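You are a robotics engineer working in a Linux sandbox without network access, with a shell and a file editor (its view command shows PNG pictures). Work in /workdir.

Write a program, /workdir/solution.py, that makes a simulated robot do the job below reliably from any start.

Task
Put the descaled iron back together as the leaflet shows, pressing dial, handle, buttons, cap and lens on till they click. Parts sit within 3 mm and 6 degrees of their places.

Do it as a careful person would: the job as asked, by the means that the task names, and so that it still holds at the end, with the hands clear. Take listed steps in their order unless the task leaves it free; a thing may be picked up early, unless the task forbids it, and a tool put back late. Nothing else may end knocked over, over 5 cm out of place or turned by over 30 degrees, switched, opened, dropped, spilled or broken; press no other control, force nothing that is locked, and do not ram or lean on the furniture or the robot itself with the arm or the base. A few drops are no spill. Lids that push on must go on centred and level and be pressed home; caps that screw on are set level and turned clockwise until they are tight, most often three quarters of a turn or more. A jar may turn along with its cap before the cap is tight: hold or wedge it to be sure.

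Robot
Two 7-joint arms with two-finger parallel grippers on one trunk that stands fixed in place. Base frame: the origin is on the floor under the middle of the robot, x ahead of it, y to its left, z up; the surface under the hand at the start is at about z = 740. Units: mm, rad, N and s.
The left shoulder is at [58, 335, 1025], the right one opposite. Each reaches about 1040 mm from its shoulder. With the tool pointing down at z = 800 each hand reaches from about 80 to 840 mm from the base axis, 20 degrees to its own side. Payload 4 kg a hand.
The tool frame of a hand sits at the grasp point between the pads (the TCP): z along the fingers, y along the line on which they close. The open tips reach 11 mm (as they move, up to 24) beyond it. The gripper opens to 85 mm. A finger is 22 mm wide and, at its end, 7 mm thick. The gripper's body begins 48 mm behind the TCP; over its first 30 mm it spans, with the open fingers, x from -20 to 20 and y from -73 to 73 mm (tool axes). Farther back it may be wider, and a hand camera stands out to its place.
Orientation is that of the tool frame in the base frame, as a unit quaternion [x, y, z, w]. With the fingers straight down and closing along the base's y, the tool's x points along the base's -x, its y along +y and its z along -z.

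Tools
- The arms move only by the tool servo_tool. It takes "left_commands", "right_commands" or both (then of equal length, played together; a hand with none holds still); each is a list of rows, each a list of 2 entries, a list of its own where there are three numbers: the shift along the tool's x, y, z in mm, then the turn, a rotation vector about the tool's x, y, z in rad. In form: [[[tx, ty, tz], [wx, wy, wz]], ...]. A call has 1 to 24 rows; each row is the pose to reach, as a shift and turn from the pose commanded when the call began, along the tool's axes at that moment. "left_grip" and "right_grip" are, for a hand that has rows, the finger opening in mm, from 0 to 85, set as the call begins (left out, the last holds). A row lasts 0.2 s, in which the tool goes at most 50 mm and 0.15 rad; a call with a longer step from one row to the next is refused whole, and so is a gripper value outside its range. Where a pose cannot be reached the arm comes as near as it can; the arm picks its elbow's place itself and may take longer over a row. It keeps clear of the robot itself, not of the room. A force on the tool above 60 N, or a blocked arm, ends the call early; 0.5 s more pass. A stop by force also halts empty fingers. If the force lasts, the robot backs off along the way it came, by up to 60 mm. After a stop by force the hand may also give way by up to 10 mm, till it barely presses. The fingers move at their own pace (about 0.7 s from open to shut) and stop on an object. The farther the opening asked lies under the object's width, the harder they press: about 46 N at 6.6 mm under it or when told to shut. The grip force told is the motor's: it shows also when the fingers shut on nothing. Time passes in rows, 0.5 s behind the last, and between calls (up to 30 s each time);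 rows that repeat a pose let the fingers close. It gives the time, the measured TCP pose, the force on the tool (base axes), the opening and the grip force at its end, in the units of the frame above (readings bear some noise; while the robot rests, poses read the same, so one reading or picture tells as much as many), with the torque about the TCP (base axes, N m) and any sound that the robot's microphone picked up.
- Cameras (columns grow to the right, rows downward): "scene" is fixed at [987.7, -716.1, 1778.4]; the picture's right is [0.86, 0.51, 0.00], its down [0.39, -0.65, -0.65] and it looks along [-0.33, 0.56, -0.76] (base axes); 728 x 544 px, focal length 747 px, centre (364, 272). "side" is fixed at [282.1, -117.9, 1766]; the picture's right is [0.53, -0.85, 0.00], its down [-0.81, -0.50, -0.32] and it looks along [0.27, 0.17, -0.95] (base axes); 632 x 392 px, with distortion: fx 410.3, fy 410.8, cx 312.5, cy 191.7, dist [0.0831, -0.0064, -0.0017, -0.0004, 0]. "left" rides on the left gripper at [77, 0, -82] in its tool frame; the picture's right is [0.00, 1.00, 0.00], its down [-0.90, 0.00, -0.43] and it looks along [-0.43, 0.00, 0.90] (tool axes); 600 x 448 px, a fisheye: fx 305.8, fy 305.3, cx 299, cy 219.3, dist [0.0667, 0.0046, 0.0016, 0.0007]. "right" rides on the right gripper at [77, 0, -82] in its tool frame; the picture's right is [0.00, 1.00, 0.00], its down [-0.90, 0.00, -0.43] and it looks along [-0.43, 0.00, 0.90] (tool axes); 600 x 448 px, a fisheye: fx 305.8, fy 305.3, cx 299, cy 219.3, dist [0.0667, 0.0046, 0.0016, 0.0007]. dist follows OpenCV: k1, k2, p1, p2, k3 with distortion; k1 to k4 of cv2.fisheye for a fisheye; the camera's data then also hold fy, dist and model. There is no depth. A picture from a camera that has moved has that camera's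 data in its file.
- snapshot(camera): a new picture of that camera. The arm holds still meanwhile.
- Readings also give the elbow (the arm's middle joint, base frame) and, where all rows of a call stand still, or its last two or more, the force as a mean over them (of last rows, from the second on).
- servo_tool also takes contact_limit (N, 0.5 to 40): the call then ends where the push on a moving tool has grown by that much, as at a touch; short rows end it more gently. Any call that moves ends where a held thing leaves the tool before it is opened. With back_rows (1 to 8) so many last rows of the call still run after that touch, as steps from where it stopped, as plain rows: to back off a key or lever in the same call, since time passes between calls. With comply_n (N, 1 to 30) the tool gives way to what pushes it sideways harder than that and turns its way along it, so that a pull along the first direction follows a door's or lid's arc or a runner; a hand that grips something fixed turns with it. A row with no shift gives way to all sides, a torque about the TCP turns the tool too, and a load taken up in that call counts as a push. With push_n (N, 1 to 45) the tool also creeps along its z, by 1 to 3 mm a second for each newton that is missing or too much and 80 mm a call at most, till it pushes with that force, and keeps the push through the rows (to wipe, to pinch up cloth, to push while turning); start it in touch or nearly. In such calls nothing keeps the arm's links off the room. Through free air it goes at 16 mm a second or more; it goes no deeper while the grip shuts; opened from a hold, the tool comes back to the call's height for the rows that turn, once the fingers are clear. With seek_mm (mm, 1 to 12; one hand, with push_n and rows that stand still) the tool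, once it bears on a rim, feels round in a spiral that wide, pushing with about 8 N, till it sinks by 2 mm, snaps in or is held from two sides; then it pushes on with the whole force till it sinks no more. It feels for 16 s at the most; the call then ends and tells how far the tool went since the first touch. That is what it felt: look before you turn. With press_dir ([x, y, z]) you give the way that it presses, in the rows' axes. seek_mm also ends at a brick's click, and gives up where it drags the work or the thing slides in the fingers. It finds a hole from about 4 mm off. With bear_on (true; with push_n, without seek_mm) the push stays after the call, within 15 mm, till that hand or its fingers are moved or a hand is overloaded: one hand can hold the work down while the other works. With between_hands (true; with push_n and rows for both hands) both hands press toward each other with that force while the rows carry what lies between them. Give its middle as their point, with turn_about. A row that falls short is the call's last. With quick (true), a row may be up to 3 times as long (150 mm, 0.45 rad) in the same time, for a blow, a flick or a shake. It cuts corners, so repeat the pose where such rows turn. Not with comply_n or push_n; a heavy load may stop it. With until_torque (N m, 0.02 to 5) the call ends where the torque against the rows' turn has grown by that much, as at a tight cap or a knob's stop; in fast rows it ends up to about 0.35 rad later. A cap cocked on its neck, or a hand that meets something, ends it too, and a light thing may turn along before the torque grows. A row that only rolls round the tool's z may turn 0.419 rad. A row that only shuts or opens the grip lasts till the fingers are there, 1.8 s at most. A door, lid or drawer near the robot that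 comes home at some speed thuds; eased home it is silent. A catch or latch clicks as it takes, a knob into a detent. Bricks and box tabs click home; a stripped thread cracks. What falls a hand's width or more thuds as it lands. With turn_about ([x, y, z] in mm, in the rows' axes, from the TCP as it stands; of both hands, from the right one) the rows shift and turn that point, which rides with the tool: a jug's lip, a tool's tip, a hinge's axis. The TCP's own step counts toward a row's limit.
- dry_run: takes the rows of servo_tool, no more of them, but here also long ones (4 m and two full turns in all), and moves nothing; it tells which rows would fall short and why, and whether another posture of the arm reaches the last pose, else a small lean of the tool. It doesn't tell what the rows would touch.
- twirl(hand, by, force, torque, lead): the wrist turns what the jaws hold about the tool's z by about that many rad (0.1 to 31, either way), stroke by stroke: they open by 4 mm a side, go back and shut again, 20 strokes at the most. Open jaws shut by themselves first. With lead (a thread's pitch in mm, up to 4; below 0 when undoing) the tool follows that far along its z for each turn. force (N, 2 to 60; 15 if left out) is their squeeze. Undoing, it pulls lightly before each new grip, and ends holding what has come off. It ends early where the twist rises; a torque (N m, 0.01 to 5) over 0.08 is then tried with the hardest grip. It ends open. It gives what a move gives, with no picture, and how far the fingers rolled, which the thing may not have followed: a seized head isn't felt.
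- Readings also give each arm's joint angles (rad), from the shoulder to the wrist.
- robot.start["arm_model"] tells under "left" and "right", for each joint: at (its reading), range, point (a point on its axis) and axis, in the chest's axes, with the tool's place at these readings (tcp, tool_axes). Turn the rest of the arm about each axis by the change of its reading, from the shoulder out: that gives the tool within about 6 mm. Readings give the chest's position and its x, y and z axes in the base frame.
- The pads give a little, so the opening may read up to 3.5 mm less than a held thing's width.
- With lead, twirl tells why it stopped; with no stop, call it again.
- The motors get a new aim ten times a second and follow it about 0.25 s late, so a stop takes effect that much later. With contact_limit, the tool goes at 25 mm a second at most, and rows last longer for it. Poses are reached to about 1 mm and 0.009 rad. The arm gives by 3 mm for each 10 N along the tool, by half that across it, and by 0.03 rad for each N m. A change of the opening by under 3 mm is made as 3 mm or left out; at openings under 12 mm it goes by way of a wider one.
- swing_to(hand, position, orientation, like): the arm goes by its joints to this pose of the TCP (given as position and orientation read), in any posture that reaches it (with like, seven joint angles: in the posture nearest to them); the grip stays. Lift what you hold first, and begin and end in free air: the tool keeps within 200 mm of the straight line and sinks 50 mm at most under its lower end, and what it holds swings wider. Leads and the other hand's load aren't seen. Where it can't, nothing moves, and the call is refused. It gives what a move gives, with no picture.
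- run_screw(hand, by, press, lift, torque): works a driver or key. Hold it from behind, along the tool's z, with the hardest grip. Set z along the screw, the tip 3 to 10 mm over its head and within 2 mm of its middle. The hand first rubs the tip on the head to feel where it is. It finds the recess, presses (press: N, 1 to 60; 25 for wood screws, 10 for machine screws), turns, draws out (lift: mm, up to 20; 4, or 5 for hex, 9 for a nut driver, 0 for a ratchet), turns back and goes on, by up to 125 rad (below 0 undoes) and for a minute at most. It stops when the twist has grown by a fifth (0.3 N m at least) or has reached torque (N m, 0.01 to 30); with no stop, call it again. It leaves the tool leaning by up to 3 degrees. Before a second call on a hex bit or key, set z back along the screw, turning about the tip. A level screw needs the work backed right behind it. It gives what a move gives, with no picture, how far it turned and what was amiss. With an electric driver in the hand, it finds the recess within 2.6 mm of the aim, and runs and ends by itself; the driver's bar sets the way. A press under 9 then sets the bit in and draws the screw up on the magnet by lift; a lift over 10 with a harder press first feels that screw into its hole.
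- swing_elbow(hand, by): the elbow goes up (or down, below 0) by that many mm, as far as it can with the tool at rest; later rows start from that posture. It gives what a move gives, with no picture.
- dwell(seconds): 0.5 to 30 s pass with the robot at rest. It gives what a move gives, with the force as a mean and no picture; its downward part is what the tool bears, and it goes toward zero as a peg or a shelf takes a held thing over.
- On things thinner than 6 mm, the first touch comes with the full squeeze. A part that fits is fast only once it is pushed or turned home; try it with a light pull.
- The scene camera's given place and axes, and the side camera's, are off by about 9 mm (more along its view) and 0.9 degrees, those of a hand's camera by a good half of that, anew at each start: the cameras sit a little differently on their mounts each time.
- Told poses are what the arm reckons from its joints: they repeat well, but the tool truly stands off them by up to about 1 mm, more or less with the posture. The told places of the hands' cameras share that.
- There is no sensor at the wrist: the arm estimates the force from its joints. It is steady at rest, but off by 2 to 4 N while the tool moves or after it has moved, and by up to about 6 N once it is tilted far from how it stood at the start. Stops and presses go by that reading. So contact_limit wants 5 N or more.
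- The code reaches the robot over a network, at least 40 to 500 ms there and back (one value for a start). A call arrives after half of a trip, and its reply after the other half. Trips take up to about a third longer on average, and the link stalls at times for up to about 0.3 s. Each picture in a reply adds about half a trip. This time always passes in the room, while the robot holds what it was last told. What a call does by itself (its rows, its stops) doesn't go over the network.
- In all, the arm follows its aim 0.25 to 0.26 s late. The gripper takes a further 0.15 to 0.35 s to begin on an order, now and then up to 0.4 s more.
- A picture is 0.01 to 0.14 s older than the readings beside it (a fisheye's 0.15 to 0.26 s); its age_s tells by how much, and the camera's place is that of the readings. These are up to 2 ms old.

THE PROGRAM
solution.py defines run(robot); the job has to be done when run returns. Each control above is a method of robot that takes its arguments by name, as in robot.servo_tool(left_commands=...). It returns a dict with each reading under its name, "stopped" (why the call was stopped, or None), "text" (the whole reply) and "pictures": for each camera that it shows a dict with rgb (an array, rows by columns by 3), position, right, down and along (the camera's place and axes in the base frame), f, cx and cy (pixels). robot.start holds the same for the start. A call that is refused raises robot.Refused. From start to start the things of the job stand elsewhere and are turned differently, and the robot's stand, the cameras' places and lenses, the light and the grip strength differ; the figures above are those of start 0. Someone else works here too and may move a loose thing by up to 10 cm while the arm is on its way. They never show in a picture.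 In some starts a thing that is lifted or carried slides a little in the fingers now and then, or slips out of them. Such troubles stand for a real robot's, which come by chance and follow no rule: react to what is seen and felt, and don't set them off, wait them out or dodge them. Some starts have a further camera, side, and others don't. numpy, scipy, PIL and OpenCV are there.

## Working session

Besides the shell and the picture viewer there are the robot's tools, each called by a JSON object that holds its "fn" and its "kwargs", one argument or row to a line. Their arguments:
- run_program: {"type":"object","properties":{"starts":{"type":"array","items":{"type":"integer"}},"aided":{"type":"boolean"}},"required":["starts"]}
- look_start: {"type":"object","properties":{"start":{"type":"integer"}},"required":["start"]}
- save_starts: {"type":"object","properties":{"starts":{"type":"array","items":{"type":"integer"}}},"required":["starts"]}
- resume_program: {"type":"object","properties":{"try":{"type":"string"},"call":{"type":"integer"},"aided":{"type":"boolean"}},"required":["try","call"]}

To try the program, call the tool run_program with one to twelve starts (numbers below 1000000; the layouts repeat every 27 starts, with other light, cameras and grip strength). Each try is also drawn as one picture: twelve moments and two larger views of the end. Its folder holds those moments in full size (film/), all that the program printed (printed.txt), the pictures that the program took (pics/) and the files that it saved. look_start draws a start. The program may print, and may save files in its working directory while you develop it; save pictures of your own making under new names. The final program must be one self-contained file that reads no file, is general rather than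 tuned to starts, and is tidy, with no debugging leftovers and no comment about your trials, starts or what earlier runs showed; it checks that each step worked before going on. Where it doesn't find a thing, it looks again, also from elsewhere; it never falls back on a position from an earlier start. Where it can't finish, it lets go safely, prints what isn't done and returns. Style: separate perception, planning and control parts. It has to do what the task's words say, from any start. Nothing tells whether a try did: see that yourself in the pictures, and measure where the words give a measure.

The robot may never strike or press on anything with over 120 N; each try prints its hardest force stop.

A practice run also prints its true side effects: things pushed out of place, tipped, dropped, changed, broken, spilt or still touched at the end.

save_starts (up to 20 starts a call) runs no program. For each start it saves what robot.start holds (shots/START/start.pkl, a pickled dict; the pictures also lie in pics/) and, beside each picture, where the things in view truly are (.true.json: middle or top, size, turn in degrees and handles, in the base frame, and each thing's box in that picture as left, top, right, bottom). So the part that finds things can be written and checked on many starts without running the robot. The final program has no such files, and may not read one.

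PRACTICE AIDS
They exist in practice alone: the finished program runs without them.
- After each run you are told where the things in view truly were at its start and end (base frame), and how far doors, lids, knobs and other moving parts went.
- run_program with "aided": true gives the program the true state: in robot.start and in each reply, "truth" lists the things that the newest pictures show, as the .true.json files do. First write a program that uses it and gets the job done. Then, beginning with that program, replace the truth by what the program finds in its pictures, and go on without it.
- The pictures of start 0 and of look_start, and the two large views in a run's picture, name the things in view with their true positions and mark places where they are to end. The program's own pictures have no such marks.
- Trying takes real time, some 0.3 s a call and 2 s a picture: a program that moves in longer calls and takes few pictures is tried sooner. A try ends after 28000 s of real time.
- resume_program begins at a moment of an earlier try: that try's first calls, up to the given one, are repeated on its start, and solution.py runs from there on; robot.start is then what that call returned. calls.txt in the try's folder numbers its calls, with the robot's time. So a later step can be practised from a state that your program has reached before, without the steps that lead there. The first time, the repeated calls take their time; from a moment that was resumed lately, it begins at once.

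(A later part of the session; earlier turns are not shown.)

```bash
cd /workdir; cat src/60_job.py
```

```text
# ======================================================================================
# The job
# ======================================================================================

# Poses of the left hand from which it surveys the table: x, y, height, yaw and tilt in degrees. The right mirrors them.
SURVEYS = [[(600, 410, 250, 90, -15), (620, 110, 250, 90, -15), (640, 150, 220, 180, -20), (570, 170, 170, 270, 15),
            (600, 420, 250, 270, -15)],
           [(690, 380, 210, 135, -15), (500, 460, 200, 180, 0), (470, 200, 190, 225, 0), (660, 40, 210, 130, -20)]]

SETBACKS_PER_STEP = 6
PECKS_PER_LOOK = (16, 30, 45)
HELD_FORCES = (12, 16, 17, 20, 21, 21, 21)
SEATING_FORCES = (11, 19, 27, 34, 42)
CLICKING_FORCES = (11, 19, 27, 34, 48, 50)
ON_RIM, SEATED, HOME = 1.5, 2.7, 2.5
IN_EASY_REACH = (500, 0)
RIGHTINGS, DROP = 6, 8


class Step:
    """A step of the leaflet, and how far it has come."""

    def __init__(self, kind, carrier, seat):
        self.kind, self.carrier, self.seat = kind, carrier, seat
        self.part, self.inserted, self.done = None, False, False
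        self.clicks_before, self.setbacks = 0, 0


class Job:
    def __init__(self, robot):
        self.arms = {hand: Arm(robot, hand) for hand in HANDS}
        self.bench = Bench([arm.eye for arm in self.arms.values()])
        self.steps = [Step(kind, self.bench.first(carrier), frame(seat)) for kind, carrier, seat in STEPS]
        self.last_hand, self.first_stand = HANDS[0], None

    @property
    def tall_things(self):
        return [thing for thing in self.bench.placed() if thing.kind is LEAFLET]

    @property
    def clicks(self):
        return sum(arm.clicks for arm in self.arms.values())

    @property
    def mounted(self):
        return [step.part for step in self.steps if step.done]

    def use(self, hand):
        for other in HANDS:
            if other != hand:
                self.arms[other].park(self.tall_things)
        self.last_hand = hand
        return self.arms[hand]

    def survey(self, views=()):
        """Looks over the table with both hands, and again from elsewhere if something is missing."""
        views = list(views)
        for poses in SURVEYS:
            for hand in sorted(HANDS, key=lambda hand: hand != self.last_hand):
                arm, side = self.use(hand), SIDE[hand]
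                for x, y, height, yaw, tilt in poses:
                    pose = frame((x, side * y, TABLE + height), pointing_down(side * np.radians(yaw), np.radians(tilt)))
                    arm.fly(pose, self.tall_things, grip=85)
                    views.append(arm.look())
            self.bench.take_stock(views)
            if len(self.bench.placed()) == len(self.bench.things):
                return

    def confirm(self, body, views):
        if not self.bench.track(body, views):
            raise Setback(f"the {body.kind.name} is not where it was")

    def take_hold(self, part, plan):
        arm, grasp = self.use(plan.hand), plan.source_turn @ plan.grasp
        arm.fly(shifted(part.world() @ grasp, z=120), self.tall_things, grip=plan.width + OPEN_BY)
        views = [arm.look()]
        self.confirm(part, views)
        arm.descend_to(shifted(part.world() @ grasp, z=min(part.kind.shape.height + 10, 40)))
        views.append(arm.look())
        self.confirm(part, views)
        if arm.feel_down(part.world() @ grasp, 0) > 2.5:
            raise Setback(f"the fingers meet something on their way to the {part.kind.name}")
        arm.set_grip(0)
        if abs(arm.width - plan.width + 1) > 4:
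            arm.set_grip(plan.width + OPEN_BY)
            raise Setback(f"the fingers do not get hold of the {part.kind.name}")
        return arm

    def pick(self, part, plan):
        arm, bench = self.take_hold(part, plan), self.bench
        in_tool = inverse(arm.pose) @ part.world() @ plan.source_turn
        in_tool[1, 3] = inverse(plan.grasp)[1, 3]
        part.kind, change = righting(part.kind)
        bench.take_in_hand(part, arm.eye, in_tool @ inverse(change))
        arm.load, arm.plan = part, plan._replace(grasp=change @ plan.grasp)
        arm.rise(LIFT)
        bench.track_held(part, arm.look())
        return arm

    def let_go(self, arm, pose, carrier=None):
        part, arm.load = arm.load, None
        part.put(pose, carrier)
        arm.set_grip(arm.width + LET_GO_BY + 3 * (part.kind is SEAL))
        arm.rise(35)

    def set_down(self, arm, pose, early=0):
        """Stands the held part on the table."""
        arm.fly(shifted(pose @ arm.grasp, z=25), self.tall_things)
        self.bench.track_held(arm.load, arm.look())
        if arm.feel_down(pose @ arm.grasp, -early or 8) > early + 6:
            raise Setback(f"something lies under the {arm.load.kind.name}")
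        self.let_go(arm, pose)

    def set_aside(self, arm):
        """Puts the held part where it can be taken afresh."""
        part, rack = arm.load, self.bench.first(RACK)
        if part.kind is ROD and rack.pose is not None:
            with suppress(Setback):
                return self.insert(arm, rack, frame(RACKED[-1][1]), RACK_RIMS, 0)
        for stand in self.bench.free_stands(part.kind, part, (arm.pose if part.stand is None else part.stand)[:2, 3]):
            cost, turn, _ = cheapest_turn(arm.hand, Goal(stand), part.kind.turns, arm.grasp, arm.width + OPEN_BY, self.bench.placed())
            if cost < AWKWARD:
                with suppress(Setback):
                    return self.set_down(arm, stand @ turn)
                if arm.width < 3 or arm.load is None:
                    break
        raise Setback(f"the {part.kind.name} cannot be set down")

    def gauge(self, arm, place, rim):
        """Touches the rim off centre, which tells how far along the camera's line of sight the held part sits.

        Tells whether it met the rim, rather than slipping into its guide."""
        goal, hold = place @ arm.grasp, arm.load.parent
        error = arm.feel_down(shifted(goal, *(3.5 * goal[:3, 1])), 7 - rim) - rim
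        if abs(error) < 5.5:
            hold.pose = hold.pose @ frame((0, 0, -error / (goal @ hold.pose)[2, 2]))
        return error > -5.5

    def feel_in(self, arm, place, rims, early, count):
        """Takes the held part down its guides to the place. Tells whether it got in."""
        kind = arm.load.kind
        hop = 3 if kind.turns == ANY_WAY and self.gauge(arm, place, rims[0]) else 0

        def seated(gap):
            return gap < early + min(SEATED, rims[0] / 3)

        def in_guide(gap):
            return gap < max(rims) and all(abs(gap - rim) > ON_RIM for rim in rims)

        for nudge in pecks(kind, count):
            goal = place @ nudge @ arm.grasp
            gap, hop = arm.feel_down(goal, -early or 7, hop=hop), 3
            if in_guide(gap) and not seated(gap):
                gap = arm.bear_down(goal, HELD_FORCES, lambda gap: seated(gap) or not in_guide(gap))
            if in_guide(gap) or seated(gap):
                return True
        return False

    def headroom(self, carrier, seat, rims):
        """How high over its seat a part is clear of the carrier and all that is on it."""
        top = max(part.world()[2, 3] + part.kind.shape.height for part in self.bench.group(carrier.chain()[-1]))
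        return max(max(rims) + 20, top - (carrier.world() @ seat)[2, 3] + 3)

    def insert(self, arm, carrier, seat, rims, early):
        """Takes the held part to its seat on the carrier and lets it go there, unless it drops in by itself."""
        part, bench, lift = arm.load, self.bench, self.headroom(carrier, seat, rims)

        def place(turn):
            pose = carrier.world() @ seat @ turn
            return level(*pose[:3, 3], yaw_of(pose))

        for count in PECKS_PER_LOOK:
            cost, turn, raised = cheapest_turn(arm.hand, Goal(place(np.eye(4)), lift, early), part.kind.turns, arm.plan.grasp,
                                               arm.plan.width + LET_GO_BY, bench.placed())
            if turn is None:
                raise Setback(f"the {arm.hand} hand cannot reach the seat of the {part.kind.name}")
            above = shifted(place(turn) @ arm.grasp, z=lift + 20)
            arm.fly(shifted(above, *(-45 * unit(above[:2, 0]))), self.tall_things)
            views = [arm.look()]
            bench.track_held(part, views[0])
            steady = bench.track(carrier, views)
            if steady:
                arm.descend_to(shifted(place(turn) @ arm.grasp, z=max(rims) + 10))
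                views.append(arm.look())
                bench.track_held(part, views[1])
                steady = bench.track(carrier, views)
            if steady is None:
                raise Setback(f"the {carrier.kind.name} is not where it was")
            with suppress(Lost):
                if not steady or not self.feel_in(arm, place(turn), rims, raised, count):
                    continue
            return self.let_go(arm, seat @ turn, carrier)
        raise Setback(f"the {part.kind.name} does not find its guide")

    def slide_iron(self, stand):
        """Slides the iron over the table, holding it by its topmost firm part. Tells whether there was a way."""
        iron = self.bench.first(SOLEPLATE)
        part = [part for part in [iron] + self.mounted if part.kind in (SOLEPLATE, HEEL, HANDLE)][-1]
        plan = plan_slide(part, stand, self.bench.placed())
        if plan:
            arm = self.take_hold(part, plan)
            self.first_stand = iron.pose if self.first_stand is None else self.first_stand
            hold = inverse(iron.pose) @ arm.aim
            try:
                arm.follow([pose @ hold for pose in between(iron.pose, stand, ROWS_PER_CALL)])
            finally:
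                arm.set_grip(plan.width + OPEN_BY)
            iron.pose = arm.pose @ inverse(hold)
            arm.rise(LIFT)
        return plan is not None

    def goal_of(self, step, spare=0):
        return Goal(step.carrier.world() @ step.seat, self.headroom(step.carrier, step.seat, step.kind.rims) + spare, step.kind.early)

    def bring_within_reach(self, step):
        """Makes sure that a hand can get at the seat."""
        iron, obstacles = self.bench.first(SOLEPLATE), self.bench.placed([step.part])

        def easy_at(stand):
            present, iron.pose = iron.pose, stand
            easy, iron.pose = can_reach(step.kind, self.goal_of(step, 60), obstacles), present
            return easy

        if not can_reach(step.kind, self.goal_of(step, 15), obstacles):
            if not any(self.slide_iron(stand) for stand in filter(easy_at, nearer_stands(iron.pose))):
                raise Setback(f"no hand can reach the seat of the {step.kind.name}")

    def put_iron_back(self):
        if self.first_stand is not None:
            moved = untwist(inverse(self.first_stand) @ self.bench.first(SOLEPLATE).pose)
            if np.linalg.norm(moved[:3]) > 30 or abs(moved[5]) > 0.3:
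                self.slide_iron(self.first_stand)

    def relay(self, step):
        """Stands the step's part on the table where a hand can easily take it on. Tells whether there was a way."""
        part, bench = step.part, self.bench
        plan, stand = plan_relay(part.kind, part.world(), self.goal_of(step), bench.free_stands(part.kind, part, IN_EASY_REACH), bench.placed([part]))
        if plan:
            step.inserted = False
            self.set_down(self.pick(part, plan), stand @ plan.goal_turn)
        return plan is not None

    def inspect(self, part):
        """Looks at a loose part from all sides, to tell how it rests."""
        bench, pose, views = self.bench, part.world(), []
        for hand, tool in plan_looks(pose, bench.placed()):
            arm = self.use(hand)
            arm.fly(tool, self.tall_things, grip=85)
            views.append(arm.look())
        if views and not bench.seek_fallen(part, views, bench.placed([part]), around(pose, 70)):
            part.put(None)
            raise Setback(f"the {part.kind.name} is not where it was")

    def right(self, part):
        """Gives a fallen part a quarter turn toward upright, or lays it where that can be done. The rod goes into the rack."""
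        bench, rack, kind = self.bench, self.bench.first(RACK), part.kind
        obstacles = bench.placed([part]) + [Body(TABLE_TOP, frame((0, 0, TABLE)))]
        if kind.righted is ROD and rack.pose is not None:
            goals = [Goal(rack.pose @ frame(RACKED[-1][1]), max(RACK_RIMS) + 20)]
        else:
            goals = [Goal(stand, early=DROP) for stand in bench.free_stands(kind.righted, part, part.pose[:2, 3])]
        plan, goal = plan_righting(kind, part.pose, goals, obstacles)
        if plan is None:
            stands = bench.free_stands(kind, part, IN_EASY_REACH)
            part.kind, goals = misplaced(kind), (Goal(stand) for stand in stands if can_take(kind, stand, obstacles, EASY))
            plan, goal = plan_righting(part.kind, part.pose, goals, obstacles)
        if plan is None:
            raise Setback(f"no hand can right the {kind.name}")
        arm = self.pick(part, plan)
        self.set_aside(arm) if part.kind is ROD else self.set_down(arm, goal.pose @ plan.goal_turn, plan.early)

    def stand_up(self, part):
        """Makes sure that a part which may have fallen over stands upright."""
        for _ in range(RIGHTINGS):
            if part.parent is None and len(RESTS[part.kind.name]) > 1:
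                self.inspect(part)
            if not part.kind.righted:
                return
            self.right(part)
        raise Setback(f"the {part.kind.name} does not stay upright")

    def fetch(self, step):
        """Picks the part up with a hand that can take it to its seat, if need be after passing it on over the table."""
        part, goal, obstacles = step.part, self.goal_of(step), self.bench.placed([step.part])
        plan = plan_transfer(part.kind, part.world(), goal, obstacles)
        if (plan is None or plan.cost > AWKWARD) and part.kind is not ROD and self.relay(step):
            plan = plan_transfer(part.kind, part.world(), goal, obstacles)
        if plan is None:
            raise Setback(f"no hand can take the {part.kind.name} to its seat")
        return self.pick(part, plan)

    def press(self, step, push):
        """Presses the part home with the finger tips. Gives how high over its seat it then sits."""
        part, kind = step.part, step.kind
        plan = plan_push(kind, part.world(), push, self.bench.placed([part]), self.last_hand, self.arms[self.last_hand].aim)
        if plan is None:
            raise Setback(f"no hand can press the {kind.name}")
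        arm, grasp = self.use(plan[0]), plan[1]
        hover = shifted(part.world() @ grasp, z=kind.early + 22)
        if np.linalg.norm(untwist(inverse(arm.aim) @ hover) * (1, 1, 0, 300, 300, 300)) < 25:
            arm.rise(max(hover[2, 3] - arm.aim[2, 3], 0))
        else:
            arm.fly(shifted(hover, z=40), self.tall_things)
        arm.set_grip(push.width)
        arm.descend_to(hover)
        self.confirm(part, [arm.look()])
        goal, slant = part.world() @ grasp, push.slant * part.world()[:3, 0]
        gap = arm.feel_down(goal, 9)
        if -4 < gap < kind.rims[0] - 1:
            if kind.clicks:
                clicks, forces = self.clicks, SEATING_FORCES if self.has_clicked(step) else CLICKING_FORCES
                arm.bear_down(goal, forces, lambda gap: gap < -4 or self.clicks > clicks, slant)
            else:
                arm.bear_down(goal, SEATING_FORCES, lambda gap: gap < 1)
            gap = arm.feel_down(goal, 9, hop=3)
        arm.rise(30)
        return gap

    def has_clicked(self, step):
        return self.clicks > step.clicks_before

    def put_in(self, step):
        """Lays a part of the step's kind in its seat, after taking off what lies in the way."""
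        waiting = [part for part in self.bench.placed(self.mounted) if part.kind.name == step.kind.name]
        if not waiting or step.carrier not in self.bench.placed():
            raise Setback(f"the {step.carrier.kind.name if waiting else step.kind.name} is nowhere to be seen")
        step.part = step.part if step.part in waiting else waiting[0]
        for later in self.steps:
            if later is not step and not later.done and later.part and later.part.parent is later.carrier and not self.relay(later):
                raise Setback(f"the {later.kind.name} cannot be taken off")
        if step.part.handled or step.part.kind.righted:
            self.stand_up(step.part)
        self.bring_within_reach(step)
        arm = self.fetch(step)
        step.clicks_before = self.clicks
        self.insert(arm, step.carrier, step.seat, step.kind.rims, step.kind.early)
        step.inserted = True

    def press_home(self, step):
        """Presses the part till it clicks or, if it has no catch, till it sits as low as it should."""
        kind, part = step.kind, step.part
        for push in kind.pushes:
            gap = self.press(step, push)
            if self.has_clicked(step) if kind.clicks else abs(gap) < HOME:
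                step.done = True
                return
            if not -4 < gap < HOME + 1:
                step.inserted = False
                part.put(shifted(part.seat, z=gap), step.carrier) if gap > 0 else part.put(None)
                raise Setback(f"the {kind.name} does not sit in its seat")
        if kind is HANDLE:
            self.reverse_heel_rest()
        raise Setback(f"the {kind.name} does not go home")

    def reverse_heel_rest(self):
        """The heel rest looks the same from both ends, yet the handle's catch may take one only: it goes on anew."""
        step = next(step for step in self.steps if step.kind is HEEL)
        step.seat, step.inserted, step.done = step.seat @ HALF_TURN, False, False

    def free_hands(self):
        """Leaves both hands empty and above the things."""
        for arm in self.arms.values():
            arm.call("dwell", seconds=1.0)
            arm.relax()
            if arm.load and arm.width < 3:
                arm.load.put(level(*arm.pose[:2, 3], TABLE))
                arm.load = None
            if arm.load:
                self.set_aside(arm)

    def assemble(self):
        """Works through the leaflet. After a setback it frees its hands, looks over the table and tries again."""
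        views, surveyed = [arm.first_view for arm in self.arms.values()], False
        while (step := next((step for step in self.steps if not step.done), None)) and step.setbacks < SETBACKS_PER_STEP:
            try:
                if not surveyed:
                    self.free_hands()
                    self.survey(views)
                    views, surveyed = [], True
                if not step.inserted:
                    self.put_in(step)
                self.press_home(step)
            except Setback as setback:
                print(f"Setback: {setback}.")
                step.setbacks, surveyed = step.setbacks + 1, False

    def withdraw(self):
        with suppress(Setback):
            self.free_hands()
            self.put_iron_back()
        for arm in self.arms.values():
            with suppress(Setback):
                arm.park(self.tall_things)


def run(robot):
    job = Job(robot)
    job.assemble()
    job.withdraw()
    missing = [step.kind.name for step in job.steps if not step.done]
    print(f"Not done: {', '.join(missing)}." if missing else "The iron is back together.")
```

```bash
cd /workdir; cat dev/t_log.py; cat dev/lg.sh; cat dev/lib.py; cat dev/f6.py; cat dev/f8.py; cat dev/s3.py; cat dev/x/e5.py
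```

```text
import pickle, traceback, time, sys
np.set_printoptions(suppress=True,precision=1,linewidth=200)
LOG=[]; JOB=[None]; OUT=open('log.txt','w'); NCALL=[0]; REF=[0]; CLOCK=[0]
def say(*a): print(*a,file=OUT,flush=True)
_print=print
def print(*a,**k):
    _print(*a,**k)
    if not k: _print('!!! c%d'%NCALL[0],*a,file=OUT,flush=True)
def kind_id(k):
    i=[n for n,r in enumerate(RESTS.get(k.name,())) if r.shape is k.shape]
    return k.name+('#%d'%i[0] if i and i[0] else '')
def snap_state(view):
    j=JOB[0]; out=[]
    for b in j.bench.shown(view):
        out.append((kind_id(b.kind),b.world(view),'held' if isinstance(b.chain()[-1],Tool) else 'iron' if b.chain()[-1].kind is SOLEPLATE else 'loose'))
    return out
class Spy:
    def __init__(s,r): s.r=r; s.start=r.start; s.Refused=r.Refused; s.last=r.start
    def __getattr__(s,n):
        def f(**k):
            NCALL[0]+=1; s.last=getattr(s.r,n)(**k); CLOCK[0]=s.last.get('clock',CLOCK[0])
            if n!='servo_tool':
                h=[l for l in s.last['text'].split('\n') if l.startswith('heard')]
                if h or n=='swing_elbow': say('    c%d'%NCALL[0],n,h)
            return s.last
        return f
_view_of=Arm.view_of
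def view_of(self,picture):
    v=_view_of(self,picture); v.n=len(LOG); v.truth=self.robot.last.get('truth'); LOG.append(dict(hand=self.hand,picture=picture,width=self.width,truth=v.truth,clock=self.reply['clock'],call=NCALL[0]))
    if JOB[0] and JOB[0].bench.placed(): keep([v])
    return v
Arm.view_of=view_of
def keep(views):
    for v in views: LOG[v.n].update(state=snap_state(v),mount=v.eye.pose)
_servo=Arm.servo
def servo(self,poses,grip=None,bearing=False,**o):
    w0=self.width; ok=None
    try:
        ok=_servo(self,poses,grip,bearing,**o); return ok
    finally:
        r=self.reply
        extra=[l for l in r['text'].split('\n') if l and not l.startswith(('clock','left_','right_','chest','truth')) and 'allow a turn' not in l]
        extra=['T' if 'as much as was asked' in l else l for l in extra]; F=self.reading('contact_force')
        if bearing or r['stopped'] or extra or not ok or (grip==0 and self.width>1) or (grip is None and abs(w0-self.width)>1) or np.linalg.norm(F)>6:
            say('    c%d'%NCALL[0],self.hand[0],*[v for k,v in o.items()],'w%.1f'%self.width,'miss',self.pose[:3,3]-poses[-1][:3,3],'z%.1f'%(self.pose[2,3]-REF[0]),'F',F.round().astype(int),*(['d',(self.pose[:2,3]-ANCHOR[0][:2,3]),'r',(1e3*Rotation.from_matrix(self.pose[:3,:3]@ANCHOR[0][:3,:3].T).as_rotvec()).round().astype(int)] if ANCHOR else []),'' if ok or r['stopped'] else 'SHORT',' | '.join(extra)[:260])
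Arm.servo=servo
def wrap_method(cls,name,after):
    f=getattr(cls,name)
    def g(self,*a,**k):
        st=after(self,None,*a); r=f(self,*a,**k); after(self,[st,r],*a); return r
    setattr(cls,name,g)
def d6(a,b): return (untwist(inverse(a)@b)*[1,1,1,1e3,1e3,1e3]).round(1)
def a_track(b,st,body,views):
    if st is None: return body.world()
    keep(views[-1:]); g=b.group(body.chain()[-1])
    say('  track',body.kind.name,[v.n for v in views],st[1],d6(st[0],body.world()),'sup%.0f'%(100*edge_support(views[-1:],g,b.shown(views[-1]))))
def a_held(b,st,part,view):
    if st is None: return part.parent.pose
    keep([view]); say('  held',view.n,d6(st[0],part.parent.pose),'sup%.0f'%(100*edge_support([view],[part],b.placed())),'w',LOG[view.n]['width'])
def a_stock(b,st,views):
    if st is None: return time.time()
    keep(views); say('STOCK',[v.n for v in views][::len(views)-1],'%ds'%(time.time()-st[0]),' '.join('%s %s'%(t.kind.name[:4]+kind_id(t.kind)[len(t.kind.name):],'MISSING' if t.pose is None else '%d,%d/%d'%(*t.pose[:2,3],np.degrees(yaw_of(t.pose)))) for t in b.things if t.parent is None)); save_log()
def tilt_of(R): return np.degrees(np.arcsin(-R[2,0]))
def a_pick(j,st,part,plan):
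    if st is None: REF[0]=0; say('##',kind_id(part.kind),plan.hand,'cost%.0f tilt%.0f early%d'%(plan.cost,tilt_of(plan.grasp),plan.early),'c%d'%NCALL[0],'t%.0f'%CLOCK[0])
ANCHOR=[]; _bd=Arm.bear_down
def bear_down(self,*a,**k):
    ANCHOR[:]=[self.pose]
    try: return _bd(self,*a,**k)
    finally: ANCHOR.clear()
Arm.bear_down=bear_down
_fd=Arm.feel_down
def feel_down(self,goal,*a,**k): REF[0]=goal[2,3]; return _fd(self,goal,*a,**k)
Arm.feel_down=feel_down
def a_gauge(j,st,arm,place,rim):
    if st is None: return arm.load.parent.pose
    say('  GAUGE',arm.load.kind.name,'%.1f'%d6(st[0],arm.load.parent.pose)[2])
def a_feel(j,st,arm,place,rims,early,count):
    if st is None: return NCALL[0]
    g=place@arm.grasp; o=arm.aim[:3,3]-g[:3,3]; ex=unit(g[:2,0]); ey=g[:2,1]
    say('  FEEL',arm.load.kind.name,st[1],'calls',NCALL[0]-st[0],'gap%.1f'%(arm.pose[2,3]-g[2,3]),'off %.1f %.1f'%(o[:2]@ex,o[:2]@ey),arm.hand)
def a_press(j,st,step,push):
    if st is None: return NCALL[0]
    say('  PRESS',step.kind.name,'x%d'%push.x,'gap%.1f'%st[1],'click',j.has_clicked(step),j.last_hand,'tilt%.0f'%tilt_of(j.arms[j.last_hand].aim),'c%d'%st[0])
def a_slide(j,st,stand):
    if st is None: return j.bench.first(SOLEPLATE).pose
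    say('  SLIDE',st[1],d6(st[0],stand))
def a_down(j,st,arm,pose,early=0):
    if st is None: say('  SET DOWN',arm.load.kind.name,pose[:2,3])
for c,n,f in ((Bench,'track',a_track),(Bench,'track_held',a_held),(Bench,'take_stock',a_stock),(Job,'take_hold',a_pick),(Job,'slide_iron',a_slide),(Job,'gauge',a_gauge),(Job,'feel_in',a_feel),(Job,'press',a_press),(Job,'set_down',a_down)): wrap_method(c,n,f)
CK={}; RESUME=None
def save_log(): pickle.dump(LOG,open('log.pkl','wb')); pickle.dump(CK,open('ckpt.pkl','wb'))
def a_ck(j,st,step):
    if st is not None or any(a.load for a in j.arms.values()): return
    T=j.bench.things; ix=lambda b:None if b is None else T.index(b)
    CK[NCALL[0]]=dict(things=[(t.pose,t.seat,ix(t.parent),t.stand) for t in T],eyes=[(a.eye.pose,a.eye.table_tint,a.bias.copy(),a.parked) for a in j.arms.values()],
        table=j.bench.table,steps=[(s.seat,ix(s.part),s.inserted,s.done,j.has_clicked(s)) for s in j.steps],first_stand=j.first_stand,last_hand=j.last_hand)
    if not step.inserted: say('STEP',step.kind.name,'c%d'%NCALL[0])
wrap_method(Job,'put_in',a_ck); wrap_method(Job,'press_home',a_ck)
def restore(j,c):
    T=j.bench.things; ob=lambda i:None if i is None else T[i]
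    for t,(pose,seat,par,frm) in zip(T,c['things']): t.pose,t.seat,t.parent,t.stand=pose,seat,ob(par),frm
    for a,(m,tint,bias,parked) in zip(j.arms.values(),c['eyes']):
        a.eye.pose,a.eye.table_tint,a.parked=m,tint,parked
        if bias is not None: a.bias=bias
        a.aim=a.pose
    j.bench.table,j.first_stand,j.last_hand=c['table'],c['first_stand'],c['last_hand']
    for s,(seat,part,ins,done,ck) in zip(j.steps,c['steps']): s.seat,s.part,s.inserted,s.done,s.clicks_before=seat,ob(part),ins,done,-int(ck and ins)
    survey=j.survey
    def skip(views): j.survey=survey
    j.survey=skip

_init=Job.__init__
def init(self,r):
    if RESUME:
        r.start=dict(r.start); pics={}
        for h in HANDS: rep=r.snapshot(camera=h); pics[h]=rep['pictures'][h]; r.start.update(rep)
        r.start['pictures']=pics
    _init(self,r); JOB[0]=self
    if RESUME: restore(self,RESUME)
Job.__init__=init
_run=run
def run(robot):
    try: _run(Spy(robot))
    except Exception:
        say(traceback.format_exc()); print(traceback.format_exc().splitlines()[-1][:200])
    import resource; u=resource.getrusage(0); say('END c%d t%d cpu%d rss%d'%(NCALL[0],CLOCK[0],u.ru_utime,u.ru_maxrss/1000)); save_log()
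#!/bin/sh
# condensed log
grep -v "^  held" runs/$1/log.txt | grep -v "^  track.* True" | grep -v "^    c[0-9]* [lr] 7.0 .*[0-9 ]\]  $" | grep -v "swing_elbow \[\]\|^    c[0-9]* [lr] w[0-9.]* miss .*\]  $\|SET DOWN" | python3 -c "
import sys,re
prev=set()
for l in sys.stdin:
    l=l.rstrip()
    if l.startswith('STOCK'):
        it=re.findall(r'([a-z]+ ?#?\d?) (MISSING|-?\d+,-?\d+/-?\d+)',l); cur=[]
        for n,p in it:
            if p=='MISSING': cur.append(n+' '+p); continue
            x,y,a=map(int,re.split('[,/]',p))
            if not any(n==m and abs(x-u)+abs(y-v)<12 and abs((a-b+180)%360-180)<10 for m,u,v,b in prev): cur.append(n+' '+p)
        first=not prev; prev={(n,*map(int,re.split('[,/]',p))) for n,p in it if p!='MISSING'}
        l=l[:l.index('s ')+1]+' '+('' if first else ' '.join(cur))
    l=re.sub(r'\.0\b','',l); l=re.sub(r'views \[(\d+).*?(\d+)\]',r'v\1-\2',l); l=l.replace(', ',',').replace('; the commanded pose is now the measured one','')
    print(l[:230])
"
import glob,pickle,sys,time
for _f in sorted(glob.glob('/workdir/src/*.py')): exec(compile(open(_f).read() ,_f,'exec'))
np.set_printoptions(suppress=True,linewidth=170,precision=2)
KN={'soleplate':SOLEPLATE,'rack':RACK,'thermostat':THERMOSTAT,'seal':SEAL,'skirt':SKIRT,'tank':TANK,'rest':HEEL,'dial':DIAL,'pump':PUMP,'handle':HANDLE,'button':BUTTON,'rod':ROD,'lens':LENS,'cap':CAP}
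def truth_bodies(T):
    out=[]
    for t in T:
        k=KN.get(t['name'].split()[-1])
        if k is None: continue
        if any(b.kind is k and np.linalg.norm(b.pose[:2,3]-t['centre'][:2])<8 for b in out): continue
        out.append(Body(k,level(*t['centre'][:2],t['foot_top_z'][0],np.radians(t['yaw']))@frame((76*(k is RACK),0,0))))
    return out
def survey_data(s):
    L,T=pickle.load(open(glob.glob(f'/workdir/runs/00[89]_start{s}/log.pkl')[0],'rb'))
    eyes={h:Eye() for h in HANDS}
    return eyes,[View(eyes[h],p,w) for h,p,w in L],truth_bodies(T)
def tile(ims,out,n=3):
    ims=list(ims)
    while len(ims)%n: ims.append(ims[0]*0)
    cv2.imwrite(out,np.vstack([np.hstack(ims[i:i+n]) for i in range(0,len(ims),n)]))
def draw(v,bodies,others=(),size=None,crop=None):
    O=outlines([v],bodies,{*others,*bodies}); im=(v.rgb[:,:,::-1]*255).astype('u1')
    uv=np.vstack([o.pixels for o in O]) if O else np.zeros((0,2))
    if size is None: A=np.array([[1.,0,0],[0,1,0]]); sz=(600,448)
    else:
        u=uv if crop is None else v.project(apply(v.pose_of(crop),crop.kind.shape.corners))
        if not len(u): return np.zeros((size,size,3),'u1')
        lo,hi=u.min(0),u.max(0); c=(lo+hi)/2; s=size/((hi-lo).max()*1.15+(30 if crop else 0)); A=np.array([[s,0,size/2-s*c[0]],[0,s,size/2-s*c[1]]]); sz=(size,size)
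    im=cv2.warpAffine(im,A,sz,flags=cv2.INTER_CUBIC)
    for u in uv@A[:,:2].T+A[:,2]: cv2.circle(im,tuple((u*16).round().astype(int)),10,(255,0,255),-1,cv2.LINE_AA,4)
    return im
NAMES={k.name:k for k in [*KN.values(),LEAFLET]}
NAMES.update({'%s#%d'%(n,i):k for n,r in globals().get("RESTS",{}).items() for i,k in enumerate(r)})
def load_log(run):
    return pickle.load(open(glob.glob(f'/workdir/runs/{run}/log.pkl')[0],'rb'))
def log_view(L,n):
    l=L[n]; e=Eye(); m=[x for x in L if x['hand']==l['hand'] and 'mount' in x][-1]; e.pose=m['mount']; v=View(e,l['picture'],l['width'])
    B=[Body(NAMES[k],p) for k,p,w in l.get('state',[]) if p is not None]
    for b,w in zip(B,[w for k,p,w in l.get('state',[]) if p is not None]): b.where=w
    return v,B
class FakeArm:
    def __init__(s): s.eye=Eye(); s.clicks=0; s.load=None
def job_at(run,call):
    c=pickle.load(open(f'/workdir/runs/{run}/ckpt.pkl','rb'))[call]
    j=Job.__new__(Job); j.arms={h:FakeArm() for h in HANDS}; j.bench=Bench([a.eye for a in j.arms.values()])
    j.steps=[Step(k,j.bench.first(c_),frame(s)) for k,c_,s in STEPS]
    T=j.bench.things; ob=lambda i:None if i is None else T[i]
    for t,(pose,seat,par,frm) in zip(T,c['things']): t.pose,t.seat,t.parent,t.stand=pose,seat,ob(par),frm
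    for a,(m,tint,bias,parked) in zip(j.arms.values(),c['eyes']): a.eye.pose,a.eye.table_tint=m,tint
    j.bench.table,j.first_stand,j.last_hand=c['table'],c['first_stand'],c['last_hand']
    for s,(seat,part,ins,done,ck) in zip(j.steps,c['steps']): s.seat,s.part,s.inserted,s.done=seat,ob(part),ins,done
    return j
exec(open('/workdir/dev/lib.py').read())
def views_of(run,ns):
    L=load_log(run); eyes={}; V=[]
    for h in HANDS:
        e=eyes[h]=Eye(); e.pose=[x for x in L if x['hand']==h and 'mount' in x][-1]['mount']
    A=[View(eyes[l['hand']],l['picture'],l['width']) for l in L[:12]]
    for h in HANDS: eyes[h].table_tint=measure_table_tint([v for v in A if v.eye is eyes[h]])
    V=[View(eyes[L[n]['hand']],L[n]['picture'],L[n]['width']) for n in ns]
    B=[Body(NAMES[k],p) for k,p,w in L[ns[-1]].get('state',[]) if p is not None]
    return V,B
exec(open('/workdir/dev/f6.py').read())
ims=[]
for run,ns,name,xy,D,H,ro in (('029_start3',range(41,45),'lens',(590,-10),15.7,12.8,0),('029_start11',range(45,49),'cap',(562,50),20.8,15.5,.8),('029_start3',range(81,85),'dial',(529,-71),52.5,14.6,.8)):
    V,B=views_of(run,ns); b=[x for x in B if x.kind.name==name][0]; known=[x for x in B if x is not b]
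    out=[]
    for kind in RESTS[name]:
        for flip in (np.eye(4),HALF_TURN)[:1+(kind.turns==1)]:
            c=Body(kind,b.pose@flip); fit(V,{c:play_of(c,ON_TABLE)},known,(7,4,2)); out.append('%d:%.1f'%(RESTS[name].index(kind) if 0 else [k is kind for k in RESTS[name]].index(True),evidence(c,V,known)))
    print(name,out)
    base=RESTS[name][0]; i=[k is b.kind for k in RESTS[name]].index(True); res=[]
    for bore in np.arange(5,9.1,.5) if name!='cap' else np.arange(12,18,.7):
        k=rests_of(base._replace(shape=knob_shape(D,H,bore,ro)))[i]; c=Body(k,b.pose); fit(V,{c:play_of(c,(1,1,1,.02,.02,.03))},known,(2.5,1.5))
        r=[]
        for v in V:
            k2=copy(k.shape); m=k2.owner<0
            for a in ('points','tangents','first','second','owner','crease'): setattr(k2,a,getattr(k.shape,a)[m])
            o=Outline(v,Body(k._replace(shape=k2),c.pose),known)
            if len(o.points)>3: o.snap(2); r+=list(abs(o.offsets[o.weights>.3]))
        res.append('%.1f:%.2f'%(bore,np.mean(r)))
    print(res)
    fit(V,{b:play_of(b,ON_TABLE)},known,(3,2)); ims+=[draw(v,[b],known,220,b) for v in V]
tile(ims,'/workdir/v/a.png',4)
exec(open('/workdir/dev/lib.py').read())
import os
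SZ=int(os.environ.get('SZ',300)); ims=[]; LL={}
for a in sys.argv[1:]:
    name,run,ns=a.split(':'); L=LL.setdefault(run,None) or load_log(run); LL[run]=L
    for n in map(int,ns.split(',')):
        v,B=log_view(L,n); b=min([x for x in B if x.kind.name.startswith(name)],key=lambda x:np.linalg.norm(v.pose_of(x)[:3,3]))
        im=draw(v,[b] if os.environ.get('O') else [],B,SZ,b); cv2.putText(im,'%s %d'%(name,n),(3,14),0,.5,(0,0,255)); ims.append(im)
tile(ims,'/workdir/v/a.png',int(os.environ.get('NC',5)))

STARTS={504.4:0,490.2:1,484.7:2,484.9:3,487.8:4,445.1:5,513.1:6,494.8:7,449.4:8,481.9:9,419.3:10,519.5:11,494.6:12,495.2:13}
TODO={0:[(CAP,2),(BUTTON,1),(SOLEPLATE,9)],2:[(BUTTON,2),(THERMOSTAT,1),(SEAL,0)],3:[(LENS,1),(CAP,1),(PUMP,0)],10:[(LENS,2),(SEAL,1),(ROD,0)],
      11:[(CAP,0),(LENS,0),(BUTTON,0),(DIAL,0),(THERMOSTAT,0),(HEEL,0)],12:[(THERMOSTAT,2),(SEAL,1),(TANK,0),(HANDLE,0)]}
def a_insp(j,st,part):
    if st is None: return len(LOG),kind_id(part.kind),part.world()
    keep_=[]
    say('  INSPECT',st[0][1],'->',kind_id(part.kind),'views',list(range(st[0][0],len(LOG))),part.world()[:3,3],'yaw%.0f'%np.degrees(yaw_of(part.world())),tr(part),'t%.0f'%CLOCK[0]); save_log()
def tr(part):
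    nm=part.kind.name.split()[-1]
    for l in LOG[::-1]:
        T=[t for t in l['truth'] or () if t['name'].split()[-1]==nm]
        if T: return [([int(x) for x in t['centre']],t['foot_top_z'],t.get('yaw'),t.get('tilt')) for t in T]
wrap_method(Job,'inspect',a_insp)
def roomy(b,kind,part):
    others=b.placed([part]); S=b.free_stands(kind,part,np.array([620,0]))
    S=[s for s in S[::3] if s is not part.stand]
    return sorted(S,key=lambda s:-min(clearance(shifted(s,z=8)[None,:3,3],others),75))
def knock(j,part,n):
    b=j.bench; rests=RESTS[part.kind.name]
    for k in range(4):
        if kind_id(part.kind).endswith('#%d'%n): return
        true=part.kind; nxt=rests[n] if true.righted or true is THERMOSTAT else rests[1]
        part.kind=true._replace(righted=nxt,grips=[g._replace(tilts=RIGHTING_TILTS) for g in true.grips])
        obstacles=b.placed([part])+[Body(TABLE_TOP,frame((0,0,TABLE)))]
        plan,goal=plan_righting(part.kind,part.world(),[Goal(s,early=12) for s in roomy(b,nxt,part)],obstacles)
        if plan is None: part.kind=true; say('no knock'); return
        arm=j.pick(part,plan); j.set_down(arm,goal.pose@plan.goal_turn,plan.early)
        if nxt is not rests[n]: j.inspect(part)
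def drop(j,part):
    b=j.bench
    for s in roomy(b,part.kind,part)[:40]:
        plan=plan_transfer(part.kind,part.world(),Goal(s),b.placed([part]))
        if plan and plan.cost<40: break
    arm=j.pick(part,plan); arm.fly(shifted(s@plan.goal_turn@arm.grasp,z=110),j.tall_things); arm.load=None; arm.set_grip(arm.width+8); part.put(s); say('DROPPED',part.kind.name,s[:2,3])
def assemble(j):
    s=STARTS[min(STARTS,key=lambda x:abs(x-j.arms['left'].robot.start['left_position'][0]))]
    j.survey([a.first_view for a in j.arms.values()]); parts=[]
    for kind,n in TODO[s]:
        part=j.bench.first(kind)
        try:
            if n==9:
                say('slid',any(j.slide_iron(x) for x in nearer_stands(part.pose)[40:])); a=j.arms[j.last_hand]; j.bench.track(part,[a.look()]); say(tr(part)); continue
            parts.append(part); knock(j,part,n) if n else drop(j,part)
        except Setback as e: print('knock',e); j.free_hands()
    for p in parts: p.kind=RESTS[p.kind.name][0]
    j.survey(); say('TRUTH',[tr(p) for p in parts])
    for p in parts:
        for k in range(2):
            try:
                if p.pose is None: print('missing',p.kind.name); break
                j.stand_up(p); break
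            except Setback as e: print('up',e); j.free_hands(); j.survey()
Job.assemble=assemble
```

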